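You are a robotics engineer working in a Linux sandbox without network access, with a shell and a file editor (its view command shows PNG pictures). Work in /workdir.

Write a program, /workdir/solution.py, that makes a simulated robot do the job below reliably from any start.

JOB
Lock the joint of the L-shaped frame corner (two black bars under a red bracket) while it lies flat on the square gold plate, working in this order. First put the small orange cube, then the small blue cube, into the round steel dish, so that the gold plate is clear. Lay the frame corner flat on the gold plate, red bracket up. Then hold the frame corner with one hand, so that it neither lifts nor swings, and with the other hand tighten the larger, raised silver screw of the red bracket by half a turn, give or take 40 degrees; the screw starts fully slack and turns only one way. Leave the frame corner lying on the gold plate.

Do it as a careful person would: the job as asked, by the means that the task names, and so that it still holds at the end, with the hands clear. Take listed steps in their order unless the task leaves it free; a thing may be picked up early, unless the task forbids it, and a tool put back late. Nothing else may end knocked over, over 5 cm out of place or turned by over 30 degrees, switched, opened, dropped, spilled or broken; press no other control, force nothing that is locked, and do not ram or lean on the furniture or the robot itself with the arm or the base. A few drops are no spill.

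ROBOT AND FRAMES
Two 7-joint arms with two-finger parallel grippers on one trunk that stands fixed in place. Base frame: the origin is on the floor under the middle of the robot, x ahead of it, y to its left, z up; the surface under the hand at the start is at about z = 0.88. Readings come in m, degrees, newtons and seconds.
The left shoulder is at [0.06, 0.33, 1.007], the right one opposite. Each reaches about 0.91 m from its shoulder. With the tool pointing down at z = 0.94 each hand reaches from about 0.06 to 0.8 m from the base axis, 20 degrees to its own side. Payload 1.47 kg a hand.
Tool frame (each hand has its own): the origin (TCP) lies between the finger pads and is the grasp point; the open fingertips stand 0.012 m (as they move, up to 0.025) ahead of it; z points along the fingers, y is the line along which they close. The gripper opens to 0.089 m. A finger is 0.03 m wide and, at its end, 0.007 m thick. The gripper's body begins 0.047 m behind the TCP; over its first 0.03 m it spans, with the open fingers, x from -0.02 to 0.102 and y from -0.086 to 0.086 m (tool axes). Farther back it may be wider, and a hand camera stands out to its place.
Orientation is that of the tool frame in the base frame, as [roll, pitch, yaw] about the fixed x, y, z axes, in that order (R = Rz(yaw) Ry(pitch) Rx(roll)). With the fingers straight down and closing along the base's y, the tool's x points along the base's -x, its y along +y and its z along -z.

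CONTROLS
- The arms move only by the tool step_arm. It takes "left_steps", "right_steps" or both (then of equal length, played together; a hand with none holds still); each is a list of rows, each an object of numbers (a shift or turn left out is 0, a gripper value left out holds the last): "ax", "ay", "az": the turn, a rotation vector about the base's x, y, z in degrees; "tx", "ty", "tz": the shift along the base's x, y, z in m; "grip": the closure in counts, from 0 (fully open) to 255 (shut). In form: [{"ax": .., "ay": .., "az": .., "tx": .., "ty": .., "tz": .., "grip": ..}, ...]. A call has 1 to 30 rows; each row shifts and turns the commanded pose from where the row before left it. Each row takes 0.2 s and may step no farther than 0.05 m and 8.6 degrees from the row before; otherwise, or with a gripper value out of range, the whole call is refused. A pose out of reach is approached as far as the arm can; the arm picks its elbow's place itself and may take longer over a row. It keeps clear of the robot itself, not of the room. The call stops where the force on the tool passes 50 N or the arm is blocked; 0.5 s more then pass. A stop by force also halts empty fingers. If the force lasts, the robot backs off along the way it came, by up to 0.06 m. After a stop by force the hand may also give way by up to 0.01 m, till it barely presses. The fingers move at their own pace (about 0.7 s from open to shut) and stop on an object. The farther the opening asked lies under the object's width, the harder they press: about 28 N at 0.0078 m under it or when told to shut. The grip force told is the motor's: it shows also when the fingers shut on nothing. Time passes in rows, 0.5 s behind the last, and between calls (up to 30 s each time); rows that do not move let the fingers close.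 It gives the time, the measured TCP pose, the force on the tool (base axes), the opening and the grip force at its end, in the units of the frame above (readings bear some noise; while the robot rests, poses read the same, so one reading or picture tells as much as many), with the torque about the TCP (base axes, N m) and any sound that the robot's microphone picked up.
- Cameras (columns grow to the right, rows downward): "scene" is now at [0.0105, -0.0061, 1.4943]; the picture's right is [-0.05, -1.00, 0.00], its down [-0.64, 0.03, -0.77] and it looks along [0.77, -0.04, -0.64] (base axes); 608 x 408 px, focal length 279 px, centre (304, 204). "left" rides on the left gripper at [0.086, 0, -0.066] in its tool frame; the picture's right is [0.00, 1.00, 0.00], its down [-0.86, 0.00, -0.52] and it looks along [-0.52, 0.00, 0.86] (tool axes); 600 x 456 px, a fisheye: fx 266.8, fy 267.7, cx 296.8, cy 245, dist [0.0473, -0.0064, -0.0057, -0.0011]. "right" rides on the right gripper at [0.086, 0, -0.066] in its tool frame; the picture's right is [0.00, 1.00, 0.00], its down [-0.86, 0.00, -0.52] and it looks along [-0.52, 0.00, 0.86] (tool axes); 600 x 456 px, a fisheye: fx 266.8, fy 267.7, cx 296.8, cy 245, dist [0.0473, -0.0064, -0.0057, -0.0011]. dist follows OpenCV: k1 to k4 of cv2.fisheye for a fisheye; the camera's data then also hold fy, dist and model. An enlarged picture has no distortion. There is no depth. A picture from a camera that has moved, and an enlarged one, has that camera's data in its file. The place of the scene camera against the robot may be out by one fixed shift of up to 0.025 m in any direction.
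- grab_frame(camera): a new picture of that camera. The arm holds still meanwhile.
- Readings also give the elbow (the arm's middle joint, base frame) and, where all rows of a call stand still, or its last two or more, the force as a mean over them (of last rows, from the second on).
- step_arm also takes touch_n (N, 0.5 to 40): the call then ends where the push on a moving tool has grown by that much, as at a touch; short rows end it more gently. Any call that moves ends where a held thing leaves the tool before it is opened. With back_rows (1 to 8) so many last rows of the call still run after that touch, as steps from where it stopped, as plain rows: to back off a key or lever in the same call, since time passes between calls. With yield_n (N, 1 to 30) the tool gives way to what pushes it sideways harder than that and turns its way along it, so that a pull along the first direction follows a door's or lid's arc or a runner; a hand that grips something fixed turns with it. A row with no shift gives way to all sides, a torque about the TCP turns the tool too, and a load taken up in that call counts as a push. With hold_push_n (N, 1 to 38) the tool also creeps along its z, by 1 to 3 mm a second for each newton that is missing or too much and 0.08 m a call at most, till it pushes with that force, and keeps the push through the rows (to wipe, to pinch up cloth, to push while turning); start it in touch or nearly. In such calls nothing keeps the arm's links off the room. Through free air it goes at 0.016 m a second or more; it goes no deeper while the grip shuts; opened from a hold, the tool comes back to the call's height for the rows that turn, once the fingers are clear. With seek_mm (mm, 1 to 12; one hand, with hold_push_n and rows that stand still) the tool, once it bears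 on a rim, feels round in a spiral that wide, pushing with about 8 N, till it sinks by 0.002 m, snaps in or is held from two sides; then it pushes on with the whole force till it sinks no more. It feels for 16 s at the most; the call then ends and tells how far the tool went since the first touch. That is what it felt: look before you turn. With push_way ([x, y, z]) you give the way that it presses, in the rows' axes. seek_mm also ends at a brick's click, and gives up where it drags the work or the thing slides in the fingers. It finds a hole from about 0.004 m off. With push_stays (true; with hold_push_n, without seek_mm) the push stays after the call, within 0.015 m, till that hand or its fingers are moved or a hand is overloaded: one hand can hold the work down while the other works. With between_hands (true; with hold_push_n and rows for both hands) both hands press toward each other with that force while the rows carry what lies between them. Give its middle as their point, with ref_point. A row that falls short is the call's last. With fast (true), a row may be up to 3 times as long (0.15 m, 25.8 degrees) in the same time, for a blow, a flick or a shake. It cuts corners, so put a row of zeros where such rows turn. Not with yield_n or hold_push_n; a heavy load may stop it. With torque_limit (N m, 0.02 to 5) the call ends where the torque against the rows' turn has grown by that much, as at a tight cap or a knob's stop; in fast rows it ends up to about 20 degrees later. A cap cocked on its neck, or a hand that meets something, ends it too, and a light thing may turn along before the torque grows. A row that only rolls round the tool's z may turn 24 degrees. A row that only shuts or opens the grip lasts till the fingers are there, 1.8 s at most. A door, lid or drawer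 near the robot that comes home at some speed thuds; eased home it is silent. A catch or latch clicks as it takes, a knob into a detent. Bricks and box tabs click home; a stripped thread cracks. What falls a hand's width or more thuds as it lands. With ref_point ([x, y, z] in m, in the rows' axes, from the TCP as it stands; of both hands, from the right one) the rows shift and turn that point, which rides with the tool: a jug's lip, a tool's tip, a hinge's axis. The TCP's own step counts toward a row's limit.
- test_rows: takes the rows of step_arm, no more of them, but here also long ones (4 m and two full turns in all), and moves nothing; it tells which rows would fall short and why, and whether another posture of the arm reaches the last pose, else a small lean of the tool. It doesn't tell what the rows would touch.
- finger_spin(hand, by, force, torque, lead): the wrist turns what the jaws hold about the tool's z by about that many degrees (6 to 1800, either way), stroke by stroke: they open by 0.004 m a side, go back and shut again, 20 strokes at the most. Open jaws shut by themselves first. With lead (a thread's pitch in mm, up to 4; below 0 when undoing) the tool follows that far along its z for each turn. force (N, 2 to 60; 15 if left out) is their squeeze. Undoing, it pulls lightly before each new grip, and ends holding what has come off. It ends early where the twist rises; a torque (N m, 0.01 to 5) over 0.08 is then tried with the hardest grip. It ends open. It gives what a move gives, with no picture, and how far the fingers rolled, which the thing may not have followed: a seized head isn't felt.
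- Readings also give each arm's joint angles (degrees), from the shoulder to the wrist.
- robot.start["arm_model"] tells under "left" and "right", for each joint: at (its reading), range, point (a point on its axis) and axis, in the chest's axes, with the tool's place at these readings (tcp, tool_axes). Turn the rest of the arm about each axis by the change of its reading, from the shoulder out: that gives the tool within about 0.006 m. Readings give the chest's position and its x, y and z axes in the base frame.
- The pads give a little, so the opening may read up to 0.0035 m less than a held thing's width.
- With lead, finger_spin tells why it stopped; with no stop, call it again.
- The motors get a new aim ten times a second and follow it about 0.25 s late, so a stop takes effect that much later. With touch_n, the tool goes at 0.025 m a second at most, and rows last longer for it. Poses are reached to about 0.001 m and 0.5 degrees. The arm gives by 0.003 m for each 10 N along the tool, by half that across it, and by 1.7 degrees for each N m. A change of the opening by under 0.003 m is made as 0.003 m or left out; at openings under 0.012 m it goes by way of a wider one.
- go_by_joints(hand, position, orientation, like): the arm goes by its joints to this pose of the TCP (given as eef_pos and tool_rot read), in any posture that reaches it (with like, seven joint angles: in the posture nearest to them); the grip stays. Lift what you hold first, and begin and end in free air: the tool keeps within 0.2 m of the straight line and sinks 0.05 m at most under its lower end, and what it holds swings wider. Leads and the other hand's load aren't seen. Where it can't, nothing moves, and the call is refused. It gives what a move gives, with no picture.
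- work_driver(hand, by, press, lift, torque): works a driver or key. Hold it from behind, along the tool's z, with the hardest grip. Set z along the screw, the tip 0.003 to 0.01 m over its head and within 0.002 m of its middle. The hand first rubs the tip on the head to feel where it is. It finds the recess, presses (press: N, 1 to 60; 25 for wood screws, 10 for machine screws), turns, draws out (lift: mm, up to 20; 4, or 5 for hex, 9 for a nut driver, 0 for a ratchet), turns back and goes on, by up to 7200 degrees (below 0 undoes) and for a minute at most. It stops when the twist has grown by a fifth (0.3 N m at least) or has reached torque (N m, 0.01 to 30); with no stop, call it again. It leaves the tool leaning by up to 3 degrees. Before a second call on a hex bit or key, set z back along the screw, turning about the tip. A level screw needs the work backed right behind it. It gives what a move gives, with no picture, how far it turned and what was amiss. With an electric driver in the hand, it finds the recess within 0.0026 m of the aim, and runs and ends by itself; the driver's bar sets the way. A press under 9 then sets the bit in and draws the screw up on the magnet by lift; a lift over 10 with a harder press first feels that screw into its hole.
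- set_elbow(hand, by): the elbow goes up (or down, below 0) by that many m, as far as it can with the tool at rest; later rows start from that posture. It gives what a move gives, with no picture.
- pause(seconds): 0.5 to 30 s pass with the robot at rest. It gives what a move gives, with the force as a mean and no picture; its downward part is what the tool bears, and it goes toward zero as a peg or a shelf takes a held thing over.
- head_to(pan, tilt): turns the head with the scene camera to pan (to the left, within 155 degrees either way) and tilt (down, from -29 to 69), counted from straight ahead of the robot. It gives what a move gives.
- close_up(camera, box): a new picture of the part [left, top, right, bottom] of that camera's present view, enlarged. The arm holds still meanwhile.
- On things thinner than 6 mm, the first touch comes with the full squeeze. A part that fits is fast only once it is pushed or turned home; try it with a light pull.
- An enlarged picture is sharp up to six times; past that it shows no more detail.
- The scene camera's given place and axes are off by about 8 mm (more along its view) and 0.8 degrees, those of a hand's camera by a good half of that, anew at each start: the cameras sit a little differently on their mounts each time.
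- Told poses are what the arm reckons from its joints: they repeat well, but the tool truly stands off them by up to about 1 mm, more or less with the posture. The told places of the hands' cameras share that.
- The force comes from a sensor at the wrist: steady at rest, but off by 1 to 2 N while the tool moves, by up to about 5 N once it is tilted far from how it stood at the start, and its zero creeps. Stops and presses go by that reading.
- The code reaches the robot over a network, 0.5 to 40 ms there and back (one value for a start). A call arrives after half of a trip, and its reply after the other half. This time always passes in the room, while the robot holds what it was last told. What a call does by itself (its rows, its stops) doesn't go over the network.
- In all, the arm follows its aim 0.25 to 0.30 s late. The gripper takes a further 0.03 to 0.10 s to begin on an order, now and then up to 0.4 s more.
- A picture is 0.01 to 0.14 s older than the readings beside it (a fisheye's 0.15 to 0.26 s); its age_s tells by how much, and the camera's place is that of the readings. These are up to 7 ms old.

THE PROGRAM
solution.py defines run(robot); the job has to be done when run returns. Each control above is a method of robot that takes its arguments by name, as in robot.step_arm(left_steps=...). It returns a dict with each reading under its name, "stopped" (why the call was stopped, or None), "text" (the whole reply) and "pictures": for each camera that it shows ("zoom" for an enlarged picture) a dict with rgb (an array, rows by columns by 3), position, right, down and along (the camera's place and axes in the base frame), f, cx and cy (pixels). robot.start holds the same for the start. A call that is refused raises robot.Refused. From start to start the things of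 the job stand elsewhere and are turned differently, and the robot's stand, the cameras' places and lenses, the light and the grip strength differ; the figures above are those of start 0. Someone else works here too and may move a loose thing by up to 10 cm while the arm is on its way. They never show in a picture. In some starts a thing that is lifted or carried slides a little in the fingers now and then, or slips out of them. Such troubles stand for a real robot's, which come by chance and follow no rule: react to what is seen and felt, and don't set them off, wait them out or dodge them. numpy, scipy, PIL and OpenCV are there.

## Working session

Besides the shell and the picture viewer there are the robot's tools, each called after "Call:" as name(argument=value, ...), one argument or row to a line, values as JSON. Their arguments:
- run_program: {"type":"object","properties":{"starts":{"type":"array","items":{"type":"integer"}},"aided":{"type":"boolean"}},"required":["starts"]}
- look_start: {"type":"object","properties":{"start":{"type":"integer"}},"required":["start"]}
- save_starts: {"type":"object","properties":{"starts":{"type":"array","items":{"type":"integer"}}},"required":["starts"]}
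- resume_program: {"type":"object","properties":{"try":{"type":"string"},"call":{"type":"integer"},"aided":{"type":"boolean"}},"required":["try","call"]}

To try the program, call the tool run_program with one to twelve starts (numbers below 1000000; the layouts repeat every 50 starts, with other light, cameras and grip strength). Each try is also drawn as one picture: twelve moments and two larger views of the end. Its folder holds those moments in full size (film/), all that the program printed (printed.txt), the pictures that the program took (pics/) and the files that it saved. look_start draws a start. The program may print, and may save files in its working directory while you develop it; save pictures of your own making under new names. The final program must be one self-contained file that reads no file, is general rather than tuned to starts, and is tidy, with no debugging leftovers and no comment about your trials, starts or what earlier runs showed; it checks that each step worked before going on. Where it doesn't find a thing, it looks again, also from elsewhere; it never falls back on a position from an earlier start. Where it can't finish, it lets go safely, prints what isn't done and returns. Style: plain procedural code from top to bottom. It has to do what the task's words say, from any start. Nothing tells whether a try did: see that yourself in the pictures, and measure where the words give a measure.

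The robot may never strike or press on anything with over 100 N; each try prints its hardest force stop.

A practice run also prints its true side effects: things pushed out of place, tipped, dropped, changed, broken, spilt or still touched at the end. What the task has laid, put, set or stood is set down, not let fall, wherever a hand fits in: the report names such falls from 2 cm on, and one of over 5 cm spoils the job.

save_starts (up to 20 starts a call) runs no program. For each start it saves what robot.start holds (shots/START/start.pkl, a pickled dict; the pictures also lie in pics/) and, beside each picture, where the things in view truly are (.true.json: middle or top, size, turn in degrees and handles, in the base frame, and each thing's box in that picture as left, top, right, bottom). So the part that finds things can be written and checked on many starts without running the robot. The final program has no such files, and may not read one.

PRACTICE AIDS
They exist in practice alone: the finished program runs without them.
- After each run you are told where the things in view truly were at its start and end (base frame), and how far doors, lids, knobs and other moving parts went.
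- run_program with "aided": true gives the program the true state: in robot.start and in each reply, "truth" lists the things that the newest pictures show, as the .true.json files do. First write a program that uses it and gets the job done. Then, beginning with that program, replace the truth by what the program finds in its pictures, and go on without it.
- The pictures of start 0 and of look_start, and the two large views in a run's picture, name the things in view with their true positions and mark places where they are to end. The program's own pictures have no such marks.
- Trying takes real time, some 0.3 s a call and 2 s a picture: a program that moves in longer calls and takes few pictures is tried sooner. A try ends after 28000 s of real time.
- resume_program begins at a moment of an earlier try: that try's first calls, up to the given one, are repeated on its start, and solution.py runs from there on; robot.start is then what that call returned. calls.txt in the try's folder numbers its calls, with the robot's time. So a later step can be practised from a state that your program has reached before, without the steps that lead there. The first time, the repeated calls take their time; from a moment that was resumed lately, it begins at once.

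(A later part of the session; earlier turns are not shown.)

Call:
run_program(
  starts=[730,731,732,733,734,735,736,737,738,739],
)

```text
start 730: the program ran to its end; ended at 415 s after 280 calls; force stops 0; side effects: none; picture: runs/089_start730/film.png
truly, at the start (base frame, m): orange test cube middle [0.47, 0.07, 0.891], turned -90.0 degrees; steel parts dish middle [0.653, 0.134, 0.901], turned -62.0 degrees; blue test cube middle [0.43, 0.13, 0.891], turned -90.0 degrees; frame corner middle [0.421, -0.1, 0.889], turned 91.0 degrees; gold build plate top [0.45, 0.1, 0.881], turned -90.0 degrees; spares case latch middle [0.606, -0.23, 0.965], slid to 0.0 (shut 0.0, open 0.026); gold build plate middle [0.45, 0.1, 0.881], turned -90.0 degrees; spares case lid middle [0.666, -0.273, 0.977], turned to -0.0 degrees (shut 0.0, open 96.0); spares case middle [0.664, -0.271, 0.924], turned -125.0 degrees
truly, at the end (base frame, m): orange test cube middle [0.677, 0.127, 0.904], turned -108.0 degrees; steel parts dish middle [0.653, 0.134, 0.901], turned -62.0 degrees; blue test cube middle [0.63, 0.143, 0.904], turned -108.0 degrees; frame corner middle [0.451, 0.1, 0.891], turned 180.0 degrees; gold build plate top [0.451, 0.1, 0.881], turned -90.0 degrees; frame corner screw middle [0.473, 0.131, 0.903], turned to 189.2 degrees (shut 0.0, open 1440.0); glass wash jar middle [0.59, 0.52, 0.925], turned -90.0 degrees; spares case latch middle [0.606, -0.23, 0.965], slid to 0.0 (shut 0.0, open 0.026); gold build plate middle [0.451, 0.1, 0.881], turned -90.0 degrees; spares case lid middle [0.666, -0.273, 0.977], turned to -0.0 degrees (shut 0.0, open 96.0)
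truly, parts that move: spares case latch slides from 0 (shut) to 26 (open) mm: 0 at the start, 0 to 0 on the way, 0 at the end; spares case lid turns from 0 (shut) to 96 (open) degrees: -0 at the start, -0 to -0 on the way, -0 at the end; frame corner screw turns from 0 (shut) to 1440 (open) degrees: -0 at the start, -0 to 189.2 on the way, 189.2 at the end; filament dryer dial turns from 0 (shut) to 180 (open) degrees: 0 at the start, 0 to 0 on the way, 0 at the end; filament dryer lid turns from 0 (shut) to 105 (open) degrees: -0 at the start, -0 to -0 on the way, -0 at the end
The blue cube has slipped.
Done: the screw is tightened by 189 degrees.

start 731: the program ran to its end; ended at 584 s after 452 calls; force stops 0; side effects: none; picture: runs/089_start731/film.png
truly, at the start (base frame, m): orange test cube middle [0.47, 0.07, 0.891], turned -90.0 degrees; steel parts dish middle [0.636, 0.14, 0.901], turned -166.0 degrees; blue test cube middle [0.43, 0.13, 0.891], turned -90.0 degrees; frame corner middle [0.523, -0.043, 0.889], turned 165.0 degrees; gold build plate top [0.45, 0.1, 0.881], turned -90.0 degrees; spares case latch middle [0.606, -0.23, 0.965], slid to 0.0 (shut 0.0, open 0.026); gold build plate middle [0.45, 0.1, 0.881], turned -90.0 degrees; spares case lid middle [0.666, -0.273, 0.977], turned to -0.0 degrees (shut 0.0, open 96.0)
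truly, at the end (base frame, m): orange test cube middle [0.659, 0.132, 0.904], turned -108.0 degrees; steel parts dish middle [0.636, 0.14, 0.901], turned -166.0 degrees; blue test cube middle [0.614, 0.146, 0.904], turned -109.0 degrees; frame corner middle [0.454, 0.098, 0.891], turned 180.0 degrees; gold build plate top [0.451, 0.101, 0.881], turned -90.0 degrees; frame corner screw middle [0.476, 0.129, 0.903], turned to 173.0 degrees (shut 0.0, open 1440.0); glass wash jar middle [0.59, 0.52, 0.925], turned -90.0 degrees; spares case latch middle [0.606, -0.23, 0.965], slid to 0.0 (shut 0.0, open 0.026); gold build plate middle [0.451, 0.101, 0.881], turned -90.0 degrees; spares case lid middle [0.666, -0.273, 0.977], turned to -0.0 degrees (shut 0.0, open 96.0)
truly, parts that move: spares case latch slides from 0 (shut) to 26 (open) mm: 0 at the start, 0 to 0 on the way, 0 at the end; spares case lid turns from 0 (shut) to 96 (open) degrees: -0 at the start, -0 to -0 on the way, -0 at the end; filament dryer dial turns from 0 (shut) to 180 (open) degrees: 0 at the start, 0 to 0 on the way, 0 at the end; frame corner screw turns from 0 (shut) to 1440 (open) degrees: -0 at the start, -0 to 173 on the way, 173 at the end; filament dryer lid turns from 0 (shut) to 105 (open) degrees: -0 at the start, -0 to -0 on the way, -0 at the end
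Done: the screw is tightened by 174 degrees.

start 732: the program ran to its end; ended at 332 s after 222 calls; force stops 0; side effects: none; picture: runs/089_start732/film.png
truly, at the start (base frame, m): orange test cube middle [0.52, 0.02, 0.891], turned -90.0 degrees; steel parts dish middle [0.678, 0.079, 0.901], turned -19.0 degrees; blue test cube middle [0.48, 0.08, 0.891], turned -90.0 degrees; frame corner middle [0.402, -0.285, 0.889], turned -1.0 degrees; gold build plate top [0.5, 0.05, 0.881], turned -90.0 degrees; frame corner screw middle [0.379, -0.316, 0.902], turned to 0.0 degrees (shut 0.0, open 1440.0); gold build plate middle [0.5, 0.05, 0.881], turned -90.0 degrees; spares case latch middle [0.656, -0.28, 0.965], slid to 0.0 (shut 0.0, open 0.026)
truly, at the end (base frame, m): orange test cube middle [0.703, 0.07, 0.904], turned -112.0 degrees; steel parts dish middle [0.678, 0.079, 0.901], turned -19.0 degrees; blue test cube middle [0.656, 0.089, 0.904], turned -112.0 degrees; frame corner middle [0.502, 0.052, 0.891], turned 179.0 degrees; gold build plate top [0.501, 0.05, 0.881], turned -90.0 degrees; frame corner screw middle [0.524, 0.083, 0.903], turned to 186.8 degrees (shut 0.0, open 1440.0); glass wash jar middle [0.64, 0.47, 0.925], turned -90.0 degrees; spares case latch middle [0.656, -0.28, 0.965], slid to 0.0 (shut 0.0, open 0.026)
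truly, parts that move: frame corner screw turns from 0 (shut) to 1440 (open) degrees: 0 at the start, 0 to 186.8 on the way, 186.8 at the end; spares case latch slides from 0 (shut) to 26 (open) mm: 0 at the start, 0 to 0 on the way, 0 at the end; spares case lid turns from 0 (shut) to 96 (open) degrees: -0 at the start, -0 to -0 on the way, -0 at the end; filament dryer dial turns from 0 (shut) to 180 (open) degrees: 0 at the start, 0 to 0 on the way, 0 at the end; filament dryer lid turns from 0 (shut) to 105 (open) degrees: -0 at the start, -0 to -0 on the way, -0 at the end
Done: the screw is tightened by 187 degrees.

start 733: the program ran to its end; ended at 347 s after 224 calls; force stops 0; side effects: none; picture: runs/089_start733/film.png
truly, at the start (base frame, m): orange test cube middle [0.52, -0.03, 0.891], turned -90.0 degrees; steel parts dish middle [0.689, -0.062, 0.901], turned -160.0 degrees; blue test cube middle [0.48, 0.03, 0.891], turned -90.0 degrees; frame corner middle [0.496, -0.262, 0.889], turned -93.0 degrees; gold build plate top [0.5, 0.0, 0.881], turned -90.0 degrees; frame corner screw middle [0.466, -0.238, 0.902], turned to -0.0 degrees (shut 0.0, open 1440.0); gold build plate middle [0.5, 0.0, 0.881], turned -90.0 degrees; spares case latch middle [0.656, -0.33, 0.965], slid to 0.0 (shut 0.0, open 0.026)
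truly, at the end (base frame, m): orange test cube middle [0.706, -0.055, 0.904], turned -66.0 degrees; steel parts dish middle [0.689, -0.062, 0.901], turned -160.0 degrees; blue test cube middle [0.659, -0.075, 0.904], turned -66.0 degrees; frame corner middle [0.5, -0.001, 0.891], turned -180.0 degrees; gold build plate top [0.5, 0.0, 0.881], turned -90.0 degrees; frame corner screw middle [0.522, 0.03, 0.903], turned to 178.9 degrees (shut 0.0, open 1440.0); spares case latch middle [0.656, -0.33, 0.965], slid to 0.0 (shut 0.0, open 0.026); glass wash jar middle [0.64, 0.42, 0.925], turned -90.0 degrees
truly, parts that move: frame corner screw turns from 0 (shut) to 1440 (open) degrees: -0 at the start, -0 to 178.9 on the way, 178.9 at the end; spares case latch slides from 0 (shut) to 26 (open) mm: 0 at the start, 0 to 0 on the way, 0 at the end; spares case lid turns from 0 (shut) to 96 (open) degrees: -0 at the start, -0 to -0 on the way, -0 at the end; filament dryer dial turns from 0 (shut) to 180 (open) degrees: 0 at the start, 0 to 0 on the way, 0 at the end
The fingers did not get hold of the orange cube.
Done: the screw is tightened by 179 degrees.

start 734: the program ran to its end; ended at 346 s after 228 calls; force stops 0; side effects: none; picture: runs/089_start734/film.png
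truly, at the start (base frame, m): orange test cube middle [0.47, 0.07, 0.891], turned -90.0 degrees; steel parts dish middle [0.659, 0.117, 0.901], turned 20.0 degrees; blue test cube middle [0.43, 0.13, 0.891], turned -90.0 degrees; frame corner middle [0.391, -0.278, 0.889], turned 149.0 degrees; gold build plate top [0.45, 0.1, 0.881], turned -90.0 degrees; spares case latch middle [0.606, -0.23, 0.965], slid to 0.0 (shut 0.0, open 0.026); gold build plate middle [0.45, 0.1, 0.881], turned -90.0 degrees; spares case lid middle [0.666, -0.273, 0.977], turned to -0.0 degrees (shut 0.0, open 96.0); spares case middle [0.664, -0.271, 0.924], turned -125.0 degrees
truly, at the end (base frame, m): orange test cube middle [0.682, 0.11, 0.904], turned -19.0 degrees; steel parts dish middle [0.659, 0.117, 0.901], turned 20.0 degrees; blue test cube middle [0.636, 0.125, 0.904], turned -109.0 degrees; frame corner middle [0.451, 0.1, 0.891], turned 179.0 degrees; gold build plate top [0.45, 0.1, 0.881], turned -90.0 degrees; frame corner screw middle [0.473, 0.131, 0.903], turned to 181.9 degrees (shut 0.0, open 1440.0); glass wash jar middle [0.59, 0.52, 0.925], turned -90.0 degrees; spares case latch middle [0.606, -0.23, 0.965], slid to 0.0 (shut 0.0, open 0.026); gold build plate middle [0.45, 0.1, 0.881], turned -90.0 degrees; spares case lid middle [0.666, -0.273, 0.977], turned to -0.0 degrees (shut 0.0, open 96.0)
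truly, parts that move: spares case latch slides from 0 (shut) to 26 (open) mm: 0 at the start, 0 to 0 on the way, 0 at the end; spares case lid turns from 0 (shut) to 96 (open) degrees: -0 at the start, -0 to -0 on the way, -0 at the end; frame corner screw turns from 0 (shut) to 1440 (open) degrees: 0 at the start, 0 to 181.9 on the way, 181.9 at the end; filament dryer dial turns from 0 (shut) to 180 (open) degrees: 0 at the start, 0 to 0 on the way, 0 at the end; printer door turns from 0 (shut) to 100 (open) degrees: 57.1 at the start, 57.1 to 57.1 on the way, 57.1 at the end
The fingers did not get hold of the orange cube.
Done: the screw is tightened by 185 degrees.

start 735: the program ran to its end; ended at 348 s after 235 calls; force stops 0; side effects: none; picture: runs/089_start735/film.png
truly, at the start (base frame, m): orange test cube middle [0.42, 0.02, 0.891], turned -90.0 degrees; steel parts dish middle [0.638, 0.121, 0.901], turned 75.0 degrees; blue test cube middle [0.38, 0.08, 0.891], turned -90.0 degrees; frame corner middle [0.423, -0.231, 0.889], turned -103.0 degrees; gold build plate top [0.4, 0.05, 0.881], turned -90.0 degrees; frame corner screw middle [0.398, -0.203, 0.902], turned to -0.0 degrees (shut 0.0, open 1440.0); spares case latch middle [0.556, -0.28, 0.965], slid to 0.0 (shut 0.0, open 0.026); gold build plate middle [0.4, 0.05, 0.881], turned -90.0 degrees; spares case lid middle [0.616, -0.323, 0.977], turned to -0.0 degrees (shut 0.0, open 96.0); spares case middle [0.614, -0.321, 0.924], turned -125.0 degrees
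truly, at the end (base frame, m): orange test cube middle [0.663, 0.111, 0.904], turned -110.0 degrees; steel parts dish middle [0.638, 0.121, 0.901], turned 75.0 degrees; blue test cube middle [0.616, 0.127, 0.904], turned -110.0 degrees; frame corner middle [0.402, 0.048, 0.891], turned -180.0 degrees; gold build plate top [0.4, 0.05, 0.881], turned -90.0 degrees; frame corner screw middle [0.424, 0.08, 0.903], turned to 171.9 degrees (shut 0.0, open 1440.0); spares case latch middle [0.556, -0.28, 0.965], slid to 0.0 (shut 0.0, open 0.026); glass wash jar middle [0.54, 0.47, 0.925], turned -90.0 degrees; spares case lid middle [0.616, -0.323, 0.977], turned to -0.0 degrees (shut 0.0, open 96.0); spares case middle [0.614, -0.321, 0.924], turned -125.0 degrees; wire brush middle [0.54, 0.69, 0.9], turned -87.0 degrees
truly, parts that move: frame corner screw turns from 0 (shut) to 1440 (open) degrees: -0 at the start, -0 to 171.9 on the way, 171.9 at the end; spares case latch slides from 0 (shut) to 26 (open) mm: 0 at the start, 0 to 0 on the way, 0 at the end; spares case lid turns from 0 (shut) to 96 (open) degrees: -0 at the start, -0 to -0 on the way, -0 at the end; filament dryer dial turns from 0 (shut) to 180 (open) degrees: 0 at the start, 0 to 0 on the way, 0 at the end; filament dryer lid turns from 0 (shut) to 105 (open) degrees: -0 at the start, -0 to -0 on the way, -0 at the end; printer door turns from 0 (shut) to 100 (open) degrees: 57.1 at the start, 57.1 to 57.1 on the way, 57.1 at the end
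Done: the screw is tightened by 172 degrees.

start 736: the program ran to its end; ended at 325 s after 215 calls; force stops 0; side effects: none; picture: runs/089_start736/film.png
truly, at the start (base frame, m): orange test cube middle [0.52, 0.02, 0.891], turned -90.0 degrees; steel parts dish middle [0.707, 0.07, 0.901], turned -21.0 degrees; blue test cube middle [0.48, 0.08, 0.891], turned -90.0 degrees; frame corner middle [0.395, -0.119, 0.889], turned 88.0 degrees; gold build plate top [0.5, 0.05, 0.881], turned -90.0 degrees; frame corner screw middle [0.425, -0.142, 0.902], turned to -0.0 degrees (shut 0.0, open 1440.0); gold build plate middle [0.5, 0.05, 0.881], turned -90.0 degrees; spares case latch middle [0.656, -0.28, 0.965], slid to 0.0 (shut 0.0, open 0.026); spares case lid middle [0.716, -0.323, 0.977], turned to -0.0 degrees (shut 0.0, open 96.0)
truly, at the end (base frame, m): orange test cube middle [0.73, 0.06, 0.904], turned -112.0 degrees; steel parts dish middle [0.707, 0.07, 0.901], turned -21.0 degrees; blue test cube middle [0.685, 0.078, 0.904], turned -112.0 degrees; frame corner middle [0.501, 0.05, 0.891], turned -180.0 degrees; gold build plate top [0.501, 0.05, 0.881], turned -90.0 degrees; frame corner screw middle [0.523, 0.082, 0.903], turned to 184.4 degrees (shut 0.0, open 1440.0); glass wash jar middle [0.64, 0.47, 0.925], turned -90.0 degrees; spares case latch middle [0.656, -0.28, 0.965], slid to 0.0 (shut 0.0, open 0.026)
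truly, parts that move: frame corner screw turns from 0 (shut) to 1440 (open) degrees: -0 at the start, -0 to 184.4 on the way, 184.4 at the end; spares case latch slides from 0 (shut) to 26 (open) mm: 0 at the start, 0 to 0 on the way, 0 at the end; spares case lid turns from 0 (shut) to 96 (open) degrees: -0 at the start, -0 to -0 on the way, -0 at the end; filament dryer dial turns from 0 (shut) to 180 (open) degrees: 0 at the start, 0 to 0 on the way, 0 at the end
Done: the screw is tightened by 184 degrees.

start 737: the program ran to its end; ended at 331 s after 210 calls; force stops 0; side effects: none; picture: runs/089_start737/film.png
truly, at the start (base frame, m): orange test cube middle [0.52, 0.07, 0.891], turned -90.0 degrees; steel parts dish middle [0.676, 0.15, 0.901], turned 19.0 degrees; blue test cube middle [0.48, 0.13, 0.891], turned -90.0 degrees; frame corner middle [0.431, -0.202, 0.889], turned 49.0 degrees; gold build plate top [0.5, 0.1, 0.881], turned -90.0 degrees; gold build plate middle [0.5, 0.1, 0.881], turned -90.0 degrees; spares case latch middle [0.656, -0.23, 0.965], slid to 0.0 (shut 0.0, open 0.026); spares case lid middle [0.716, -0.273, 0.977], turned to -0.0 degrees (shut 0.0, open 96.0)
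truly, at the end (base frame, m): orange test cube middle [0.703, 0.143, 0.904], turned -106.0 degrees; steel parts dish middle [0.676, 0.15, 0.901], turned 19.0 degrees; blue test cube middle [0.653, 0.157, 0.904], turned -107.0 degrees; frame corner middle [0.5, 0.101, 0.891], turned 180.0 degrees; gold build plate top [0.5, 0.1, 0.881], turned -90.0 degrees; frame corner screw middle [0.523, 0.132, 0.903], turned to 175.1 degrees (shut 0.0, open 1440.0); glass wash jar middle [0.64, 0.52, 0.925], turned -90.0 degrees
truly, parts that move: spares case latch slides from 0 (shut) to 26 (open) mm: 0 at the start, 0 to 0 on the way, 0 at the end; spares case lid turns from 0 (shut) to 96 (open) degrees: -0 at the start, -0 to -0 on the way, -0 at the end; frame corner screw turns from 0 (shut) to 1440 (open) degrees: -0 at the start, -0 to 175.1 on the way, 175.1 at the end; filament dryer dial turns from 0 (shut) to 180 (open) degrees: 0 at the start, 0 to 0 on the way, 0 at the end; filament dryer lid turns from 0 (shut) to 105 (open) degrees: -0 at the start, -0 to -0 on the way, -0 at the end; printer door turns from 0 (shut) to 100 (open) degrees: 57.1 at the start, 57.1 to 57.1 on the way, 57.1 at the end
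Done: the screw is tightened by 176 degrees.

start 738: the program ran to its end; ended at 322 s after 221 calls; force stops 0; side effects: none; picture: runs/089_start738/film.png
truly, at the start (base frame, m): orange test cube middle [0.47, 0.02, 0.891], turned -90.0 degrees; steel parts dish middle [0.618, 0.084, 0.901], turned -22.0 degrees; blue test cube middle [0.43, 0.08, 0.891], turned -90.0 degrees; frame corner middle [0.359, -0.264, 0.889], turned 152.0 degrees; gold build plate top [0.45, 0.05, 0.881], turned -90.0 degrees; frame corner screw middle [0.393, -0.246, 0.902], turned to 0.0 degrees (shut 0.0, open 1440.0); gold build plate middle [0.45, 0.05, 0.881], turned -90.0 degrees; spares case latch middle [0.606, -0.28, 0.965], slid to 0.0 (shut 0.0, open 0.026); spares case lid middle [0.666, -0.323, 0.977], turned to -0.0 degrees (shut 0.0, open 96.0); spares case middle [0.664, -0.321, 0.924], turned -125.0 degrees
truly, at the end (base frame, m): orange test cube middle [0.642, 0.074, 0.904], turned -114.0 degrees; steel parts dish middle [0.618, 0.084, 0.901], turned -22.0 degrees; blue test cube middle [0.596, 0.094, 0.904], turned -113.0 degrees; frame corner middle [0.451, 0.052, 0.891], turned 179.0 degrees; gold build plate top [0.451, 0.05, 0.881], turned -90.0 degrees; frame corner screw middle [0.473, 0.083, 0.903], turned to 187.4 degrees (shut 0.0, open 1440.0); spares case latch middle [0.606, -0.28, 0.965], slid to 0.0 (shut 0.0, open 0.026); glass wash jar middle [0.59, 0.47, 0.925], turned -90.0 degrees; spares case lid middle [0.666, -0.323, 0.977], turned to -0.0 degrees (shut 0.0, open 96.0)
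truly, parts that move: frame corner screw turns from 0 (shut) to 1440 (open) degrees: 0 at the start, 0 to 187.4 on the way, 187.4 at the end; spares case latch slides from 0 (shut) to 26 (open) mm: 0 at the start, 0 to 0 on the way, 0 at the end; spares case lid turns from 0 (shut) to 96 (open) degrees: -0 at the start, -0 to -0 on the way, -0 at the end; filament dryer dial turns from 0 (shut) to 180 (open) degrees: 0 at the start, 0 to 0 on the way, 0 at the end; filament dryer lid turns from 0 (shut) to 105 (open) degrees: -0 at the start, -0 to -0 on the way, -0 at the end
Done: the screw is tightened by 188 degrees.

start 739: the program ran to its end; ended at 343 s after 228 calls; force stops 0; side effects: none; picture: runs/089_start739/film.png
truly, at the start (base frame, m): orange test cube middle [0.42, 0.02, 0.891], turned -90.0 degrees; steel parts dish middle [0.595, 0.12, 0.901], turned -44.0 degrees; blue test cube middle [0.38, 0.08, 0.891], turned -90.0 degrees; frame corner middle [0.274, -0.085, 0.889], turned 179.0 degrees; gold build plate top [0.4, 0.05, 0.881], turned -90.0 degrees; frame corner screw middle [0.297, -0.054, 0.902], turned to 0.0 degrees (shut 0.0, open 1440.0); spares case latch middle [0.556, -0.28, 0.965], slid to 0.0 (shut 0.0, open 0.026); spares case lid middle [0.616, -0.323, 0.977], turned to -0.0 degrees (shut 0.0, open 96.0); gold build plate middle [0.4, 0.05, 0.881], turned -90.0 degrees; spares case middle [0.614, -0.321, 0.924], turned -125.0 degrees
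truly, at the end (base frame, m): orange test cube middle [0.617, 0.111, 0.904], turned -112.0 degrees; steel parts dish middle [0.595, 0.12, 0.901], turned -44.0 degrees; blue test cube middle [0.572, 0.128, 0.904], turned -112.0 degrees; frame corner middle [0.399, 0.049, 0.891], turned -179.0 degrees; gold build plate top [0.4, 0.05, 0.881], turned -90.0 degrees; frame corner screw middle [0.421, 0.08, 0.903], turned to 190.0 degrees (shut 0.0, open 1440.0); spares case latch middle [0.556, -0.28, 0.965], slid to 0.0 (shut 0.0, open 0.026); glass wash jar middle [0.54, 0.47, 0.925], turned -90.0 degrees; spares case lid middle [0.616, -0.323, 0.977], turned to -0.0 degrees (shut 0.0, open 96.0); spares case middle [0.614, -0.321, 0.924], turned -125.0 degrees; wire brush middle [0.54, 0.69, 0.9], turned -87.0 degrees
truly, parts that move: frame corner screw turns from 0 (shut) to 1440 (open) degrees: 0 at the start, 0 to 190 on the way, 190 at the end; spares case latch slides from 0 (shut) to 26 (open) mm: 0 at the start, 0 to 0 on the way, 0 at the end; spares case lid turns from 0 (shut) to 96 (open) degrees: -0 at the start, -0 to -0 on the way, -0 at the end; filament dryer dial turns from 0 (shut) to 180 (open) degrees: 0 at the start, 0 to 0 on the way, 0 at the end; filament dryer lid turns from 0 (shut) to 105 (open) degrees: -0 at the start, -0 to -0 on the way, -0 at the end
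The fingers did not get hold of the orange cube.
Done: the screw is tightened by 190 degrees.
```

Call:
run_program(
  starts=[800,801,802,803,804,805,806,807,808,809],
)

```text
start 800: the program ran to its end; ended at 419 s after 298 calls; force stops 0; side effects: none; picture: runs/090_start800/film.png
truly, at the start (base frame, m): orange test cube middle [0.47, 0.02, 0.891], turned -90.0 degrees; steel parts dish middle [0.653, -0.011, 0.901], turned 167.0 degrees; blue test cube middle [0.43, 0.08, 0.891], turned -90.0 degrees; frame corner middle [0.441, -0.29, 0.889], turned 124.0 degrees; gold build plate top [0.45, 0.05, 0.881], turned -90.0 degrees; gold build plate middle [0.45, 0.05, 0.881], turned -90.0 degrees; spares case latch middle [0.606, -0.28, 0.965], slid to 0.0 (shut 0.0, open 0.026); spares case lid middle [0.666, -0.323, 0.977], turned to -0.0 degrees (shut 0.0, open 96.0)
truly, at the end (base frame, m): orange test cube middle [0.675, 0.001, 0.904], turned -62.0 degrees; steel parts dish middle [0.653, -0.011, 0.901], turned 167.0 degrees; blue test cube middle [0.642, -0.034, 0.904], turned -120.0 degrees; frame corner middle [0.451, 0.045, 0.891], turned -180.0 degrees; gold build plate top [0.451, 0.049, 0.881], turned -91.0 degrees; frame corner screw middle [0.473, 0.076, 0.903], turned to 170.1 degrees (shut 0.0, open 1440.0); spares case latch middle [0.606, -0.28, 0.965], slid to 0.0 (shut 0.0, open 0.026); glass wash jar middle [0.59, 0.47, 0.925], turned -90.0 degrees; spares case lid middle [0.666, -0.323, 0.977], turned to -0.0 degrees (shut 0.0, open 96.0)
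truly, parts that move: spares case latch slides from 0 (shut) to 26 (open) mm: 0 at the start, 0 to 0 on the way, 0 at the end; spares case lid turns from 0 (shut) to 96 (open) degrees: -0 at the start, -0 to -0 on the way, -0 at the end; frame corner screw turns from 0 (shut) to 1440 (open) degrees: 0 at the start, 0 to 170.1 on the way, 170.1 at the end; filament dryer dial turns from 0 (shut) to 180 (open) degrees: 0 at the start, 0 to 0 on the way, 0 at the end; printer door turns from 0 (shut) to 100 (open) degrees: 57.1 at the start, 57.1 to 57.1 on the way, 57.1 at the end
Done: the screw is tightened by 172 degrees.

start 801: the program ran to its end; ended at 447 s after 292 calls; force stops 0; side effects: none; picture: runs/090_start801/film.png
truly, at the start (base frame, m): orange test cube middle [0.47, -0.03, 0.891], turned -90.0 degrees; steel parts dish middle [0.621, -0.079, 0.901], turned -27.0 degrees; blue test cube middle [0.43, 0.03, 0.891], turned -90.0 degrees; frame corner middle [0.356, -0.202, 0.889], turned -155.0 degrees; gold build plate top [0.45, 0.0, 0.881], turned -90.0 degrees; frame corner screw middle [0.363, -0.165, 0.902], turned to 0.0 degrees (shut 0.0, open 1440.0); gold build plate middle [0.45, 0.0, 0.881], turned -90.0 degrees; spares case latch middle [0.606, -0.33, 0.965], slid to 0.0 (shut 0.0, open 0.026); spares case lid middle [0.666, -0.373, 0.977], turned to -0.0 degrees (shut 0.0, open 96.0); glass wash jar middle [0.59, 0.42, 0.925], turned -90.0 degrees; spares case middle [0.664, -0.371, 0.924], turned -125.0 degrees
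truly, at the end (base frame, m): orange test cube middle [0.644, -0.069, 0.904], turned -156.0 degrees; steel parts dish middle [0.621, -0.079, 0.901], turned -27.0 degrees; blue test cube middle [0.6, -0.09, 0.904], turned -66.0 degrees; frame corner middle [0.451, -0.005, 0.891], turned 180.0 degrees; gold build plate top [0.451, -0.001, 0.881], turned -90.0 degrees; frame corner screw middle [0.473, 0.026, 0.903], turned to 178.5 degrees (shut 0.0, open 1440.0); spares case latch middle [0.606, -0.33, 0.965], slid to 0.0 (shut 0.0, open 0.026); glass wash jar middle [0.59, 0.42, 0.925], turned -90.0 degrees; spares case lid middle [0.666, -0.373, 0.977], turned to -0.0 degrees (shut 0.0, open 96.0); wire brush middle [0.59, 0.64, 0.9], turned -87.0 degrees
truly, parts that move: frame corner screw turns from 0 (shut) to 1440 (open) degrees: 0 at the start, 0 to 178.5 on the way, 178.5 at the end; spares case latch slides from 0 (shut) to 26 (open) mm: 0 at the start, 0 to 0 on the way, 0 at the end; spares case lid turns from 0 (shut) to 96 (open) degrees: -0 at the start, -0 to -0 on the way, -0 at the end; filament dryer dial turns from 0 (shut) to 180 (open) degrees: 0 at the start, 0 to 0 on the way, 0 at the end
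The fingers did not get hold of the orange cube.
Done: the screw is tightened by 180 degrees.

start 802: the program ran to its end; ended at 368 s after 234 calls; force stops 0; side effects: none; picture: runs/090_start802/film.png
truly, at the start (base frame, m): orange test cube middle [0.42, -0.03, 0.891], turned -90.0 degrees; steel parts dish middle [0.569, -0.026, 0.901], turned -100.0 degrees; blue test cube middle [0.38, 0.03, 0.891], turned -90.0 degrees; frame corner middle [0.28, -0.145, 0.889], turned 26.0 degrees; gold build plate top [0.4, 0.0, 0.881], turned -90.0 degrees; frame corner screw middle [0.274, -0.183, 0.902], turned to -0.0 degrees (shut 0.0, open 1440.0); spares case latch middle [0.556, -0.33, 0.965], slid to 0.0 (shut 0.0, open 0.026); gold build plate middle [0.4, 0.0, 0.881], turned -90.0 degrees; spares case lid middle [0.616, -0.373, 0.977], turned to -0.0 degrees (shut 0.0, open 96.0); spares case middle [0.614, -0.371, 0.924], turned -125.0 degrees
truly, at the end (base frame, m): orange test cube middle [0.592, -0.013, 0.904], turned -59.0 degrees; steel parts dish middle [0.569, -0.026, 0.901], turned -100.0 degrees; blue test cube middle [0.548, -0.038, 0.904], turned -149.0 degrees; frame corner middle [0.403, -0.001, 0.891], turned -180.0 degrees; gold build plate top [0.4, 0.0, 0.881], turned -90.0 degrees; frame corner screw middle [0.425, 0.031, 0.903], turned to 175.4 degrees (shut 0.0, open 1440.0); spares case latch middle [0.556, -0.33, 0.965], slid to 0.0 (shut 0.0, open 0.026); glass wash jar middle [0.54, 0.42, 0.925], turned -90.0 degrees; spares case lid middle [0.616, -0.373, 0.977], turned to -0.0 degrees (shut 0.0, open 96.0); spares case middle [0.614, -0.371, 0.924], turned -125.0 degrees; wire brush middle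 [0.54, 0.64, 0.9], turned -87.0 degrees
truly, parts that move: frame corner screw turns from 0 (shut) to 1440 (open) degrees: -0 at the start, -0 to 175.4 on the way, 175.4 at the end; spares case latch slides from 0 (shut) to 26 (open) mm: 0 at the start, 0 to 0 on the way, 0 at the end; spares case lid turns from 0 (shut) to 96 (open) degrees: -0 at the start, -0 to -0 on the way, -0 at the end; filament dryer dial turns from 0 (shut) to 180 (open) degrees: 0 at the start, 0 to 0 on the way, 0 at the end
The fingers did not get hold of the orange cube.
Done: the screw is tightened by 175 degrees.

start 803: the program ran to its end; ended at 316 s after 205 calls; force stops 0; side effects: none; picture: runs/090_start803/film.png
truly, at the start (base frame, m): orange test cube middle [0.52, 0.02, 0.891], turned -90.0 degrees; steel parts dish middle [0.642, -0.064, 0.901], turned 93.0 degrees; blue test cube middle [0.48, 0.08, 0.891], turned -90.0 degrees; frame corner middle [0.503, -0.205, 0.889], turned 89.0 degrees; gold build plate top [0.5, 0.05, 0.881], turned -90.0 degrees; gold build plate middle [0.5, 0.05, 0.881], turned -90.0 degrees; spares case latch middle [0.656, -0.28, 0.965], slid to 0.0 (shut 0.0, open 0.026)
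truly, at the end (base frame, m): orange test cube middle [0.664, -0.052, 0.904], turned -66.0 degrees; steel parts dish middle [0.642, -0.064, 0.901], turned 93.0 degrees; blue test cube middle [0.621, -0.073, 0.904], turned -66.0 degrees; frame corner middle [0.5, 0.051, 0.891], turned -180.0 degrees; gold build plate top [0.5, 0.05, 0.881], turned -90.0 degrees; frame corner screw middle [0.521, 0.082, 0.903], turned to 170.7 degrees (shut 0.0, open 1440.0); glass wash jar middle [0.64, 0.47, 0.925], turned -90.0 degrees; spares case latch middle [0.656, -0.28, 0.965], slid to 0.0 (shut 0.0, open 0.026)
truly, parts that move: spares case latch slides from 0 (shut) to 26 (open) mm: 0 at the start, 0 to 0 on the way, 0 at the end; spares case lid turns from 0 (shut) to 96 (open) degrees: -0 at the start, -0 to -0 on the way, -0 at the end; frame corner screw turns from 0 (shut) to 1440 (open) degrees: 0 at the start, 0 to 170.7 on the way, 170.7 at the end; side camera turns from -40 (shut) to 40 (open) degrees: -0 at the start, -0 to -0 on the way, -0 at the end; filament dryer dial turns from 0 (shut) to 180 (open) degrees: 0 at the start, 0 to 0 on the way, 0 at the end; printer door turns from 0 (shut) to 100 (open) degrees: 57.1 at the start, 57.1 to 57.1 on the way, 57.1 at the end; printer menu dial turns from 0 (shut) to 240 (open) degrees: 0 at the start, 0 to 0 on the way, 0 at the end
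Done: the screw is tightened by 171 degrees.

start 804: the program ran to its end; ended at 341 s after 230 calls; force stops 0; side effects: none; picture: runs/090_start804/film.png
truly, at the start (base frame, m): orange test cube middle [0.47, -0.03, 0.891], turned -90.0 degrees; steel parts dish middle [0.631, -0.03, 0.901], turned 136.0 degrees; blue test cube middle [0.43, 0.03, 0.891], turned -90.0 degrees; frame corner middle [0.428, -0.234, 0.889], turned 21.0 degrees; gold build plate top [0.45, 0.0, 0.881], turned -90.0 degrees; frame corner screw middle [0.418, -0.271, 0.902], turned to -0.0 degrees (shut 0.0, open 1440.0); gold build plate middle [0.45, 0.0, 0.881], turned -90.0 degrees; spares case latch middle [0.606, -0.33, 0.965], slid to 0.0 (shut 0.0, open 0.026); spares case lid middle [0.666, -0.373, 0.977], turned to -0.0 degrees (shut 0.0, open 96.0)
truly, at the end (base frame, m): orange test cube middle [0.654, -0.019, 0.904], turned -63.0 degrees; steel parts dish middle [0.631, -0.03, 0.901], turned 136.0 degrees; blue test cube middle [0.609, -0.041, 0.904], turned -62.0 degrees; frame corner middle [0.452, -0.001, 0.891], turned 179.0 degrees; gold build plate top [0.451, -0.001, 0.881], turned -90.0 degrees; frame corner screw middle [0.475, 0.03, 0.903], turned to 173.2 degrees (shut 0.0, open 1440.0); spares case latch middle [0.606, -0.33, 0.965], slid to 0.0 (shut 0.0, open 0.026); glass wash jar middle [0.59, 0.42, 0.925], turned -90.0 degrees; spares case lid middle [0.666, -0.373, 0.977], turned to -0.0 degrees (shut 0.0, open 96.0); wire brush middle [0.59, 0.64, 0.9], turned -87.0 degrees
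truly, parts that move: frame corner screw turns from 0 (shut) to 1440 (open) degrees: -0 at the start, -0 to 173.2 on the way, 173.2 at the end; spares case latch slides from 0 (shut) to 26 (open) mm: 0 at the start, 0 to 0 on the way, 0 at the end; spares case lid turns from 0 (shut) to 96 (open) degrees: -0 at the start, -0 to -0 on the way, -0 at the end; filament dryer dial turns from 0 (shut) to 180 (open) degrees: 0 at the start, 0 to 0 on the way, 0 at the end; printer door turns from 0 (shut) to 100 (open) degrees: 57.1 at the start, 57.1 to 57.1 on the way, 57.1 at the end
The fingers did not get hold of the blue cube.
Done: the screw is tightened by 174 degrees.

start 805: the program ran to its end; ended at 386 s after 262 calls; force stops 0; side effects: none; picture: runs/090_start805/film.png
truly, at the start (base frame, m): orange test cube middle [0.47, 0.02, 0.891], turned -90.0 degrees; steel parts dish middle [0.659, -0.057, 0.901], turned 158.0 degrees; blue test cube middle [0.43, 0.08, 0.891], turned -90.0 degrees; frame corner middle [0.38, -0.299, 0.889], turned -169.0 degrees; gold build plate top [0.45, 0.05, 0.881], turned -90.0 degrees; frame corner screw middle [0.396, -0.264, 0.902], turned to -0.0 degrees (shut 0.0, open 1440.0); gold build plate middle [0.45, 0.05, 0.881], turned -90.0 degrees; spares case latch middle [0.606, -0.28, 0.965], slid to 0.0 (shut 0.0, open 0.026); spares case lid middle [0.666, -0.323, 0.977], turned to -0.0 degrees (shut 0.0, open 96.0); spares case middle [0.664, -0.321, 0.924], turned -125.0 degrees
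truly, at the end (base frame, m): orange test cube middle [0.682, -0.047, 0.904], turned -65.0 degrees; steel parts dish middle [0.659, -0.057, 0.901], turned 158.0 degrees; blue test cube middle [0.638, -0.066, 0.904], turned -65.0 degrees; frame corner middle [0.451, 0.047, 0.891], turned 179.0 degrees; gold build plate top [0.451, 0.05, 0.881], turned -90.0 degrees; frame corner screw middle [0.474, 0.078, 0.903], turned to 189.6 degrees (shut 0.0, open 1440.0); spares case latch middle [0.606, -0.28, 0.965], slid to 0.0 (shut 0.0, open 0.026); glass wash jar middle [0.59, 0.47, 0.925], turned -90.0 degrees; spares case lid middle [0.666, -0.323, 0.977], turned to -0.0 degrees (shut 0.0, open 96.0)
truly, parts that move: frame corner screw turns from 0 (shut) to 1440 (open) degrees: -0 at the start, -0 to 189.6 on the way, 189.6 at the end; spares case latch slides from 0 (shut) to 26 (open) mm: 0 at the start, 0 to 0 on the way, 0 at the end; spares case lid turns from 0 (shut) to 96 (open) degrees: -0 at the start, -0 to -0 on the way, -0 at the end; filament dryer dial turns from 0 (shut) to 180 (open) degrees: 0 at the start, 0 to 0 on the way, 0 at the end; side camera turns from -40 (shut) to 40 (open) degrees: -0 at the start, -0 to -0 on the way, -0 at the end; printer door turns from 0 (shut) to 100 (open) degrees: 57.1 at the start, 57.1 to 57.1 on the way, 57.1 at the end
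The fingers did not get hold of the blue cube.
The frame corner has slipped.
Done: the screw is tightened by 190 degrees.

start 806: the program ran to its end; ended at 325 s after 213 calls; force stops 0; side effects: none; picture: runs/090_start806/film.png
truly, at the start (base frame, m): orange test cube middle [0.47, 0.02, 0.891], turned -90.0 degrees; steel parts dish middle [0.668, 0.151, 0.901], turned 46.0 degrees; blue test cube middle [0.43, 0.08, 0.891], turned -90.0 degrees; frame corner middle [0.323, 0.035, 0.889], turned 99.0 degrees; gold build plate top [0.45, 0.05, 0.881], turned -90.0 degrees; frame corner screw middle [0.357, 0.018, 0.902], turned to 0.0 degrees (shut 0.0, open 1440.0); gold build plate middle [0.45, 0.05, 0.881], turned -90.0 degrees; spares case latch middle [0.606, -0.28, 0.965], slid to 0.0 (shut 0.0, open 0.026); spares case lid middle [0.666, -0.323, 0.977], turned to -0.0 degrees (shut 0.0, open 96.0); spares case middle [0.664, -0.321, 0.924], turned -125.0 degrees; glass wash jar middle [0.59, 0.47, 0.925], turned -90.0 degrees
truly, at the end (base frame, m): orange test cube middle [0.694, 0.142, 0.904], turned -107.0 degrees; steel parts dish middle [0.668, 0.151, 0.901], turned 46.0 degrees; blue test cube middle [0.645, 0.156, 0.904], turned -107.0 degrees; frame corner middle [0.449, 0.046, 0.891], turned -179.0 degrees; gold build plate top [0.449, 0.05, 0.881], turned -90.0 degrees; frame corner screw middle [0.471, 0.078, 0.903], turned to 189.1 degrees (shut 0.0, open 1440.0); spares case latch middle [0.606, -0.28, 0.965], slid to 0.0 (shut 0.0, open 0.026); glass wash jar middle [0.59, 0.47, 0.925], turned -90.0 degrees; spares case lid middle [0.666, -0.323, 0.977], turned to -0.0 degrees (shut 0.0, open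 96.0)
truly, parts that move: frame corner screw turns from 0 (shut) to 1440 (open) degrees: 0 at the start, 0 to 189.1 on the way, 189.1 at the end; spares case latch slides from 0 (shut) to 26 (open) mm: 0 at the start, 0 to 0 on the way, 0 at the end; spares case lid turns from 0 (shut) to 96 (open) degrees: -0 at the start, -0 to -0 on the way, -0 at the end; filament dryer dial turns from 0 (shut) to 180 (open) degrees: 0 at the start, 0 to 0 on the way, 0 at the end; filament dryer lid turns from 0 (shut) to 105 (open) degrees: -0 at the start, -0 to -0 on the way, -0 at the end
Done: the screw is tightened by 192 degrees.

start 807: the program ran to its end; ended at 318 s after 203 calls; force stops 0; side effects: none; picture: runs/090_start807/film.png
truly, at the start (base frame, m): orange test cube middle [0.52, 0.02, 0.891], turned -90.0 degrees; steel parts dish middle [0.723, 0.02, 0.901], turned -174.0 degrees; blue test cube middle [0.48, 0.08, 0.891], turned -90.0 degrees; frame corner middle [0.527, -0.114, 0.889], turned 24.0 degrees; gold build plate top [0.5, 0.05, 0.881], turned -90.0 degrees; gold build plate middle [0.5, 0.05, 0.881], turned -90.0 degrees; spares case latch middle [0.656, -0.28, 0.965], slid to 0.0 (shut 0.0, open 0.026)
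truly, at the end (base frame, m): orange test cube middle [0.746, 0.007, 0.904], turned -115.0 degrees; steel parts dish middle [0.723, 0.02, 0.901], turned -174.0 degrees; blue test cube middle [0.7, 0.028, 0.904], turned -115.0 degrees; frame corner middle [0.498, 0.048, 0.891], turned 179.0 degrees; gold build plate top [0.5, 0.05, 0.881], turned -90.0 degrees; frame corner screw middle [0.52, 0.079, 0.903], turned to 181.2 degrees (shut 0.0, open 1440.0); glass wash jar middle [0.64, 0.47, 0.925], turned -90.0 degrees; spares case latch middle [0.656, -0.28, 0.965], slid to 0.0 (shut 0.0, open 0.026)
truly, parts that move: spares case latch slides from 0 (shut) to 26 (open) mm: 0 at the start, 0 to 0 on the way, 0 at the end; spares case lid turns from 0 (shut) to 96 (open) degrees: -0 at the start, -0 to -0 on the way, -0 at the end; frame corner screw turns from 0 (shut) to 1440 (open) degrees: 0 at the start, 0 to 181.2 on the way, 181.2 at the end; filament dryer dial turns from 0 (shut) to 180 (open) degrees: 0 at the start, 0 to 0 on the way, 0 at the end; printer door turns from 0 (shut) to 100 (open) degrees: 57.1 at the start, 57.1 to 57.1 on the way, 57.1 at the end
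Done: the screw is tightened by 182 degrees.

start 808: the program ran to its end; ended at 362 s after 242 calls; force stops 0; side effects: none; picture: runs/090_start808/film.png
truly, at the start (base frame, m): orange test cube middle [0.42, 0.02, 0.891], turned -90.0 degrees; steel parts dish middle [0.572, 0.07, 0.901], turned 169.0 degrees; blue test cube middle [0.38, 0.08, 0.891], turned -90.0 degrees; frame corner middle [0.294, -0.251, 0.889], turned 105.0 degrees; gold build plate top [0.4, 0.05, 0.881], turned -90.0 degrees; frame corner screw middle [0.33, -0.264, 0.902], turned to 0.0 degrees (shut 0.0, open 1440.0); gold build plate middle [0.4, 0.05, 0.881], turned -90.0 degrees; spares case latch middle [0.556, -0.28, 0.965], slid to 0.0 (shut 0.0, open 0.026); spares case lid middle [0.616, -0.323, 0.977], turned to -0.0 degrees (shut 0.0, open 96.0); spares case middle [0.614, -0.321, 0.924], turned -125.0 degrees
truly, at the end (base frame, m): orange test cube middle [0.595, 0.059, 0.904], turned -117.0 degrees; steel parts dish middle [0.572, 0.07, 0.901], turned 169.0 degrees; blue test cube middle [0.55, 0.082, 0.904], turned -117.0 degrees; frame corner middle [0.403, 0.049, 0.891], turned -180.0 degrees; gold build plate top [0.4, 0.05, 0.881], turned -90.0 degrees; frame corner screw middle [0.425, 0.08, 0.903], turned to 175.3 degrees (shut 0.0, open 1440.0); spares case latch middle [0.556, -0.28, 0.965], slid to 0.0 (shut 0.0, open 0.026); glass wash jar middle [0.54, 0.47, 0.925], turned -90.0 degrees; spares case lid middle [0.616, -0.323, 0.977], turned to -0.0 degrees (shut 0.0, open 96.0); spares case middle [0.614, -0.321, 0.924], turned -125.0 degrees; wire brush middle [0.54, 0.69, 0.9], turned -87.0 degrees
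truly, parts that move: frame corner screw turns from 0 (shut) to 1440 (open) degrees: 0 at the start, 0 to 175.3 on the way, 175.3 at the end; spares case latch slides from 0 (shut) to 26 (open) mm: 0 at the start, 0 to 0 on the way, 0 at the end; spares case lid turns from 0 (shut) to 96 (open) degrees: -0 at the start, -0 to -0 on the way, -0 at the end; filament dryer dial turns from 0 (shut) to 180 (open) degrees: 0 at the start, 0 to 0 on the way, 0 at the end
The fingers did not get hold of the blue cube.
Done: the screw is tightened by 176 degrees.

start 809: the program ran to its end; ended at 333 s after 221 calls; force stops 0; side effects: none; picture: runs/090_start809/film.png
truly, at the start (base frame, m): orange test cube middle [0.47, -0.03, 0.891], turned -90.0 degrees; steel parts dish middle [0.647, 0.021, 0.901], turned -64.0 degrees; blue test cube middle [0.43, 0.03, 0.891], turned -90.0 degrees; frame corner middle [0.36, -0.262, 0.889], turned 124.0 degrees; gold build plate top [0.45, 0.0, 0.881], turned -90.0 degrees; spares case latch middle [0.606, -0.33, 0.965], slid to 0.0 (shut 0.0, open 0.026); gold build plate middle [0.45, 0.0, 0.881], turned -90.0 degrees; spares case lid middle [0.666, -0.373, 0.977], turned to -0.0 degrees (shut 0.0, open 96.0)
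truly, at the end (base frame, m): orange test cube middle [0.67, 0.008, 0.904], turned -118.0 degrees; steel parts dish middle [0.647, 0.021, 0.901], turned -64.0 degrees; blue test cube middle [0.626, 0.032, 0.904], turned -118.0 degrees; frame corner middle [0.452, 0.001, 0.891], turned -179.0 degrees; gold build plate top [0.451, 0.0, 0.881], turned -90.0 degrees; frame corner screw middle [0.474, 0.033, 0.903], turned to 176.0 degrees (shut 0.0, open 1440.0); spares case latch middle [0.606, -0.33, 0.965], slid to 0.0 (shut 0.0, open 0.026); glass wash jar middle [0.59, 0.42, 0.925], turned -90.0 degrees; spares case lid middle [0.666, -0.373, 0.977], turned to -0.0 degrees (shut 0.0, open 96.0); wire brush middle [0.59, 0.64, 0.9], turned -87.0 degrees
truly, parts that move: spares case latch slides from 0 (shut) to 26 (open) mm: 0 at the start, 0 to 0 on the way, 0 at the end; spares case lid turns from 0 (shut) to 96 (open) degrees: -0 at the start, -0 to -0 on the way, -0 at the end; frame corner screw turns from 0 (shut) to 1440 (open) degrees: 0 at the start, 0 to 176 on the way, 176 at the end; filament dryer dial turns from 0 (shut) to 180 (open) degrees: 0 at the start, 0 to 0 on the way, 0 at the end
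Done: the screw is tightened by 177 degrees.
```

View /workdir/runs/090_start805/film.png

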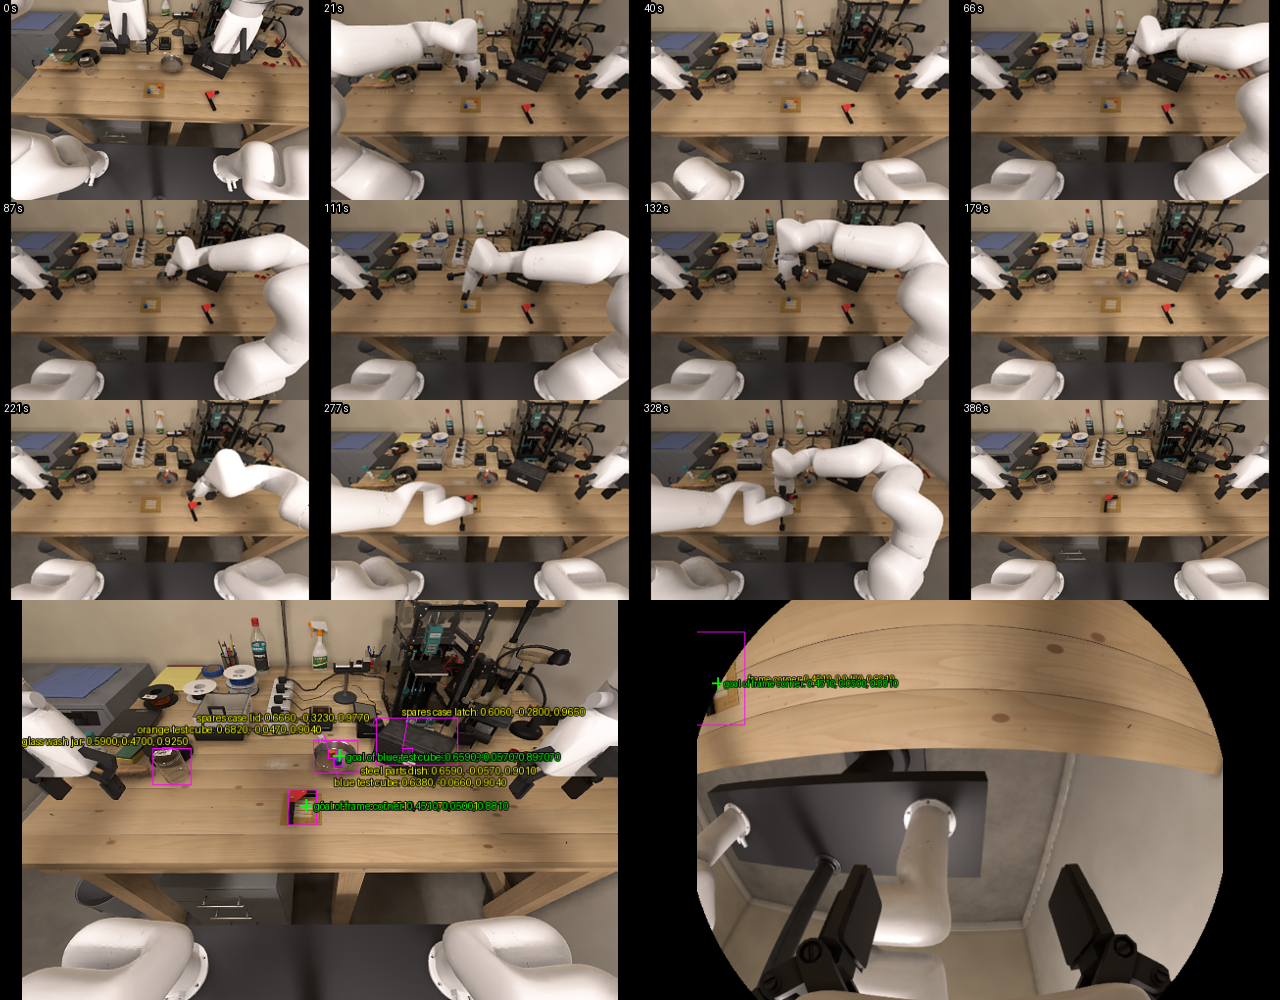

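```bash
cd /workdir && cmp solution.py runs/090_start809/solution.py && echo "solution.py is the tested file"; grep -nE "open\(|truth|pickle|import " solution.py; for k in 'did not get hold' 'has slipped' 'Stopped'; do echo "$k: $(grep -l "$k" runs/089_*/printed.txt runs/090_*/printed.txt | wc -l) tries"; done
```

```text
solution.py is the tested file
9:from types import SimpleNamespace
11:import cv2
12:import numpy as np
13:from scipy.ndimage import map_coordinates
14:from scipy.optimize import least_squares, minimize
15:from scipy.spatial.transform import Rotation
did not get hold: 8 tries
has slipped: 2 tries
Stopped: 0 tries
```

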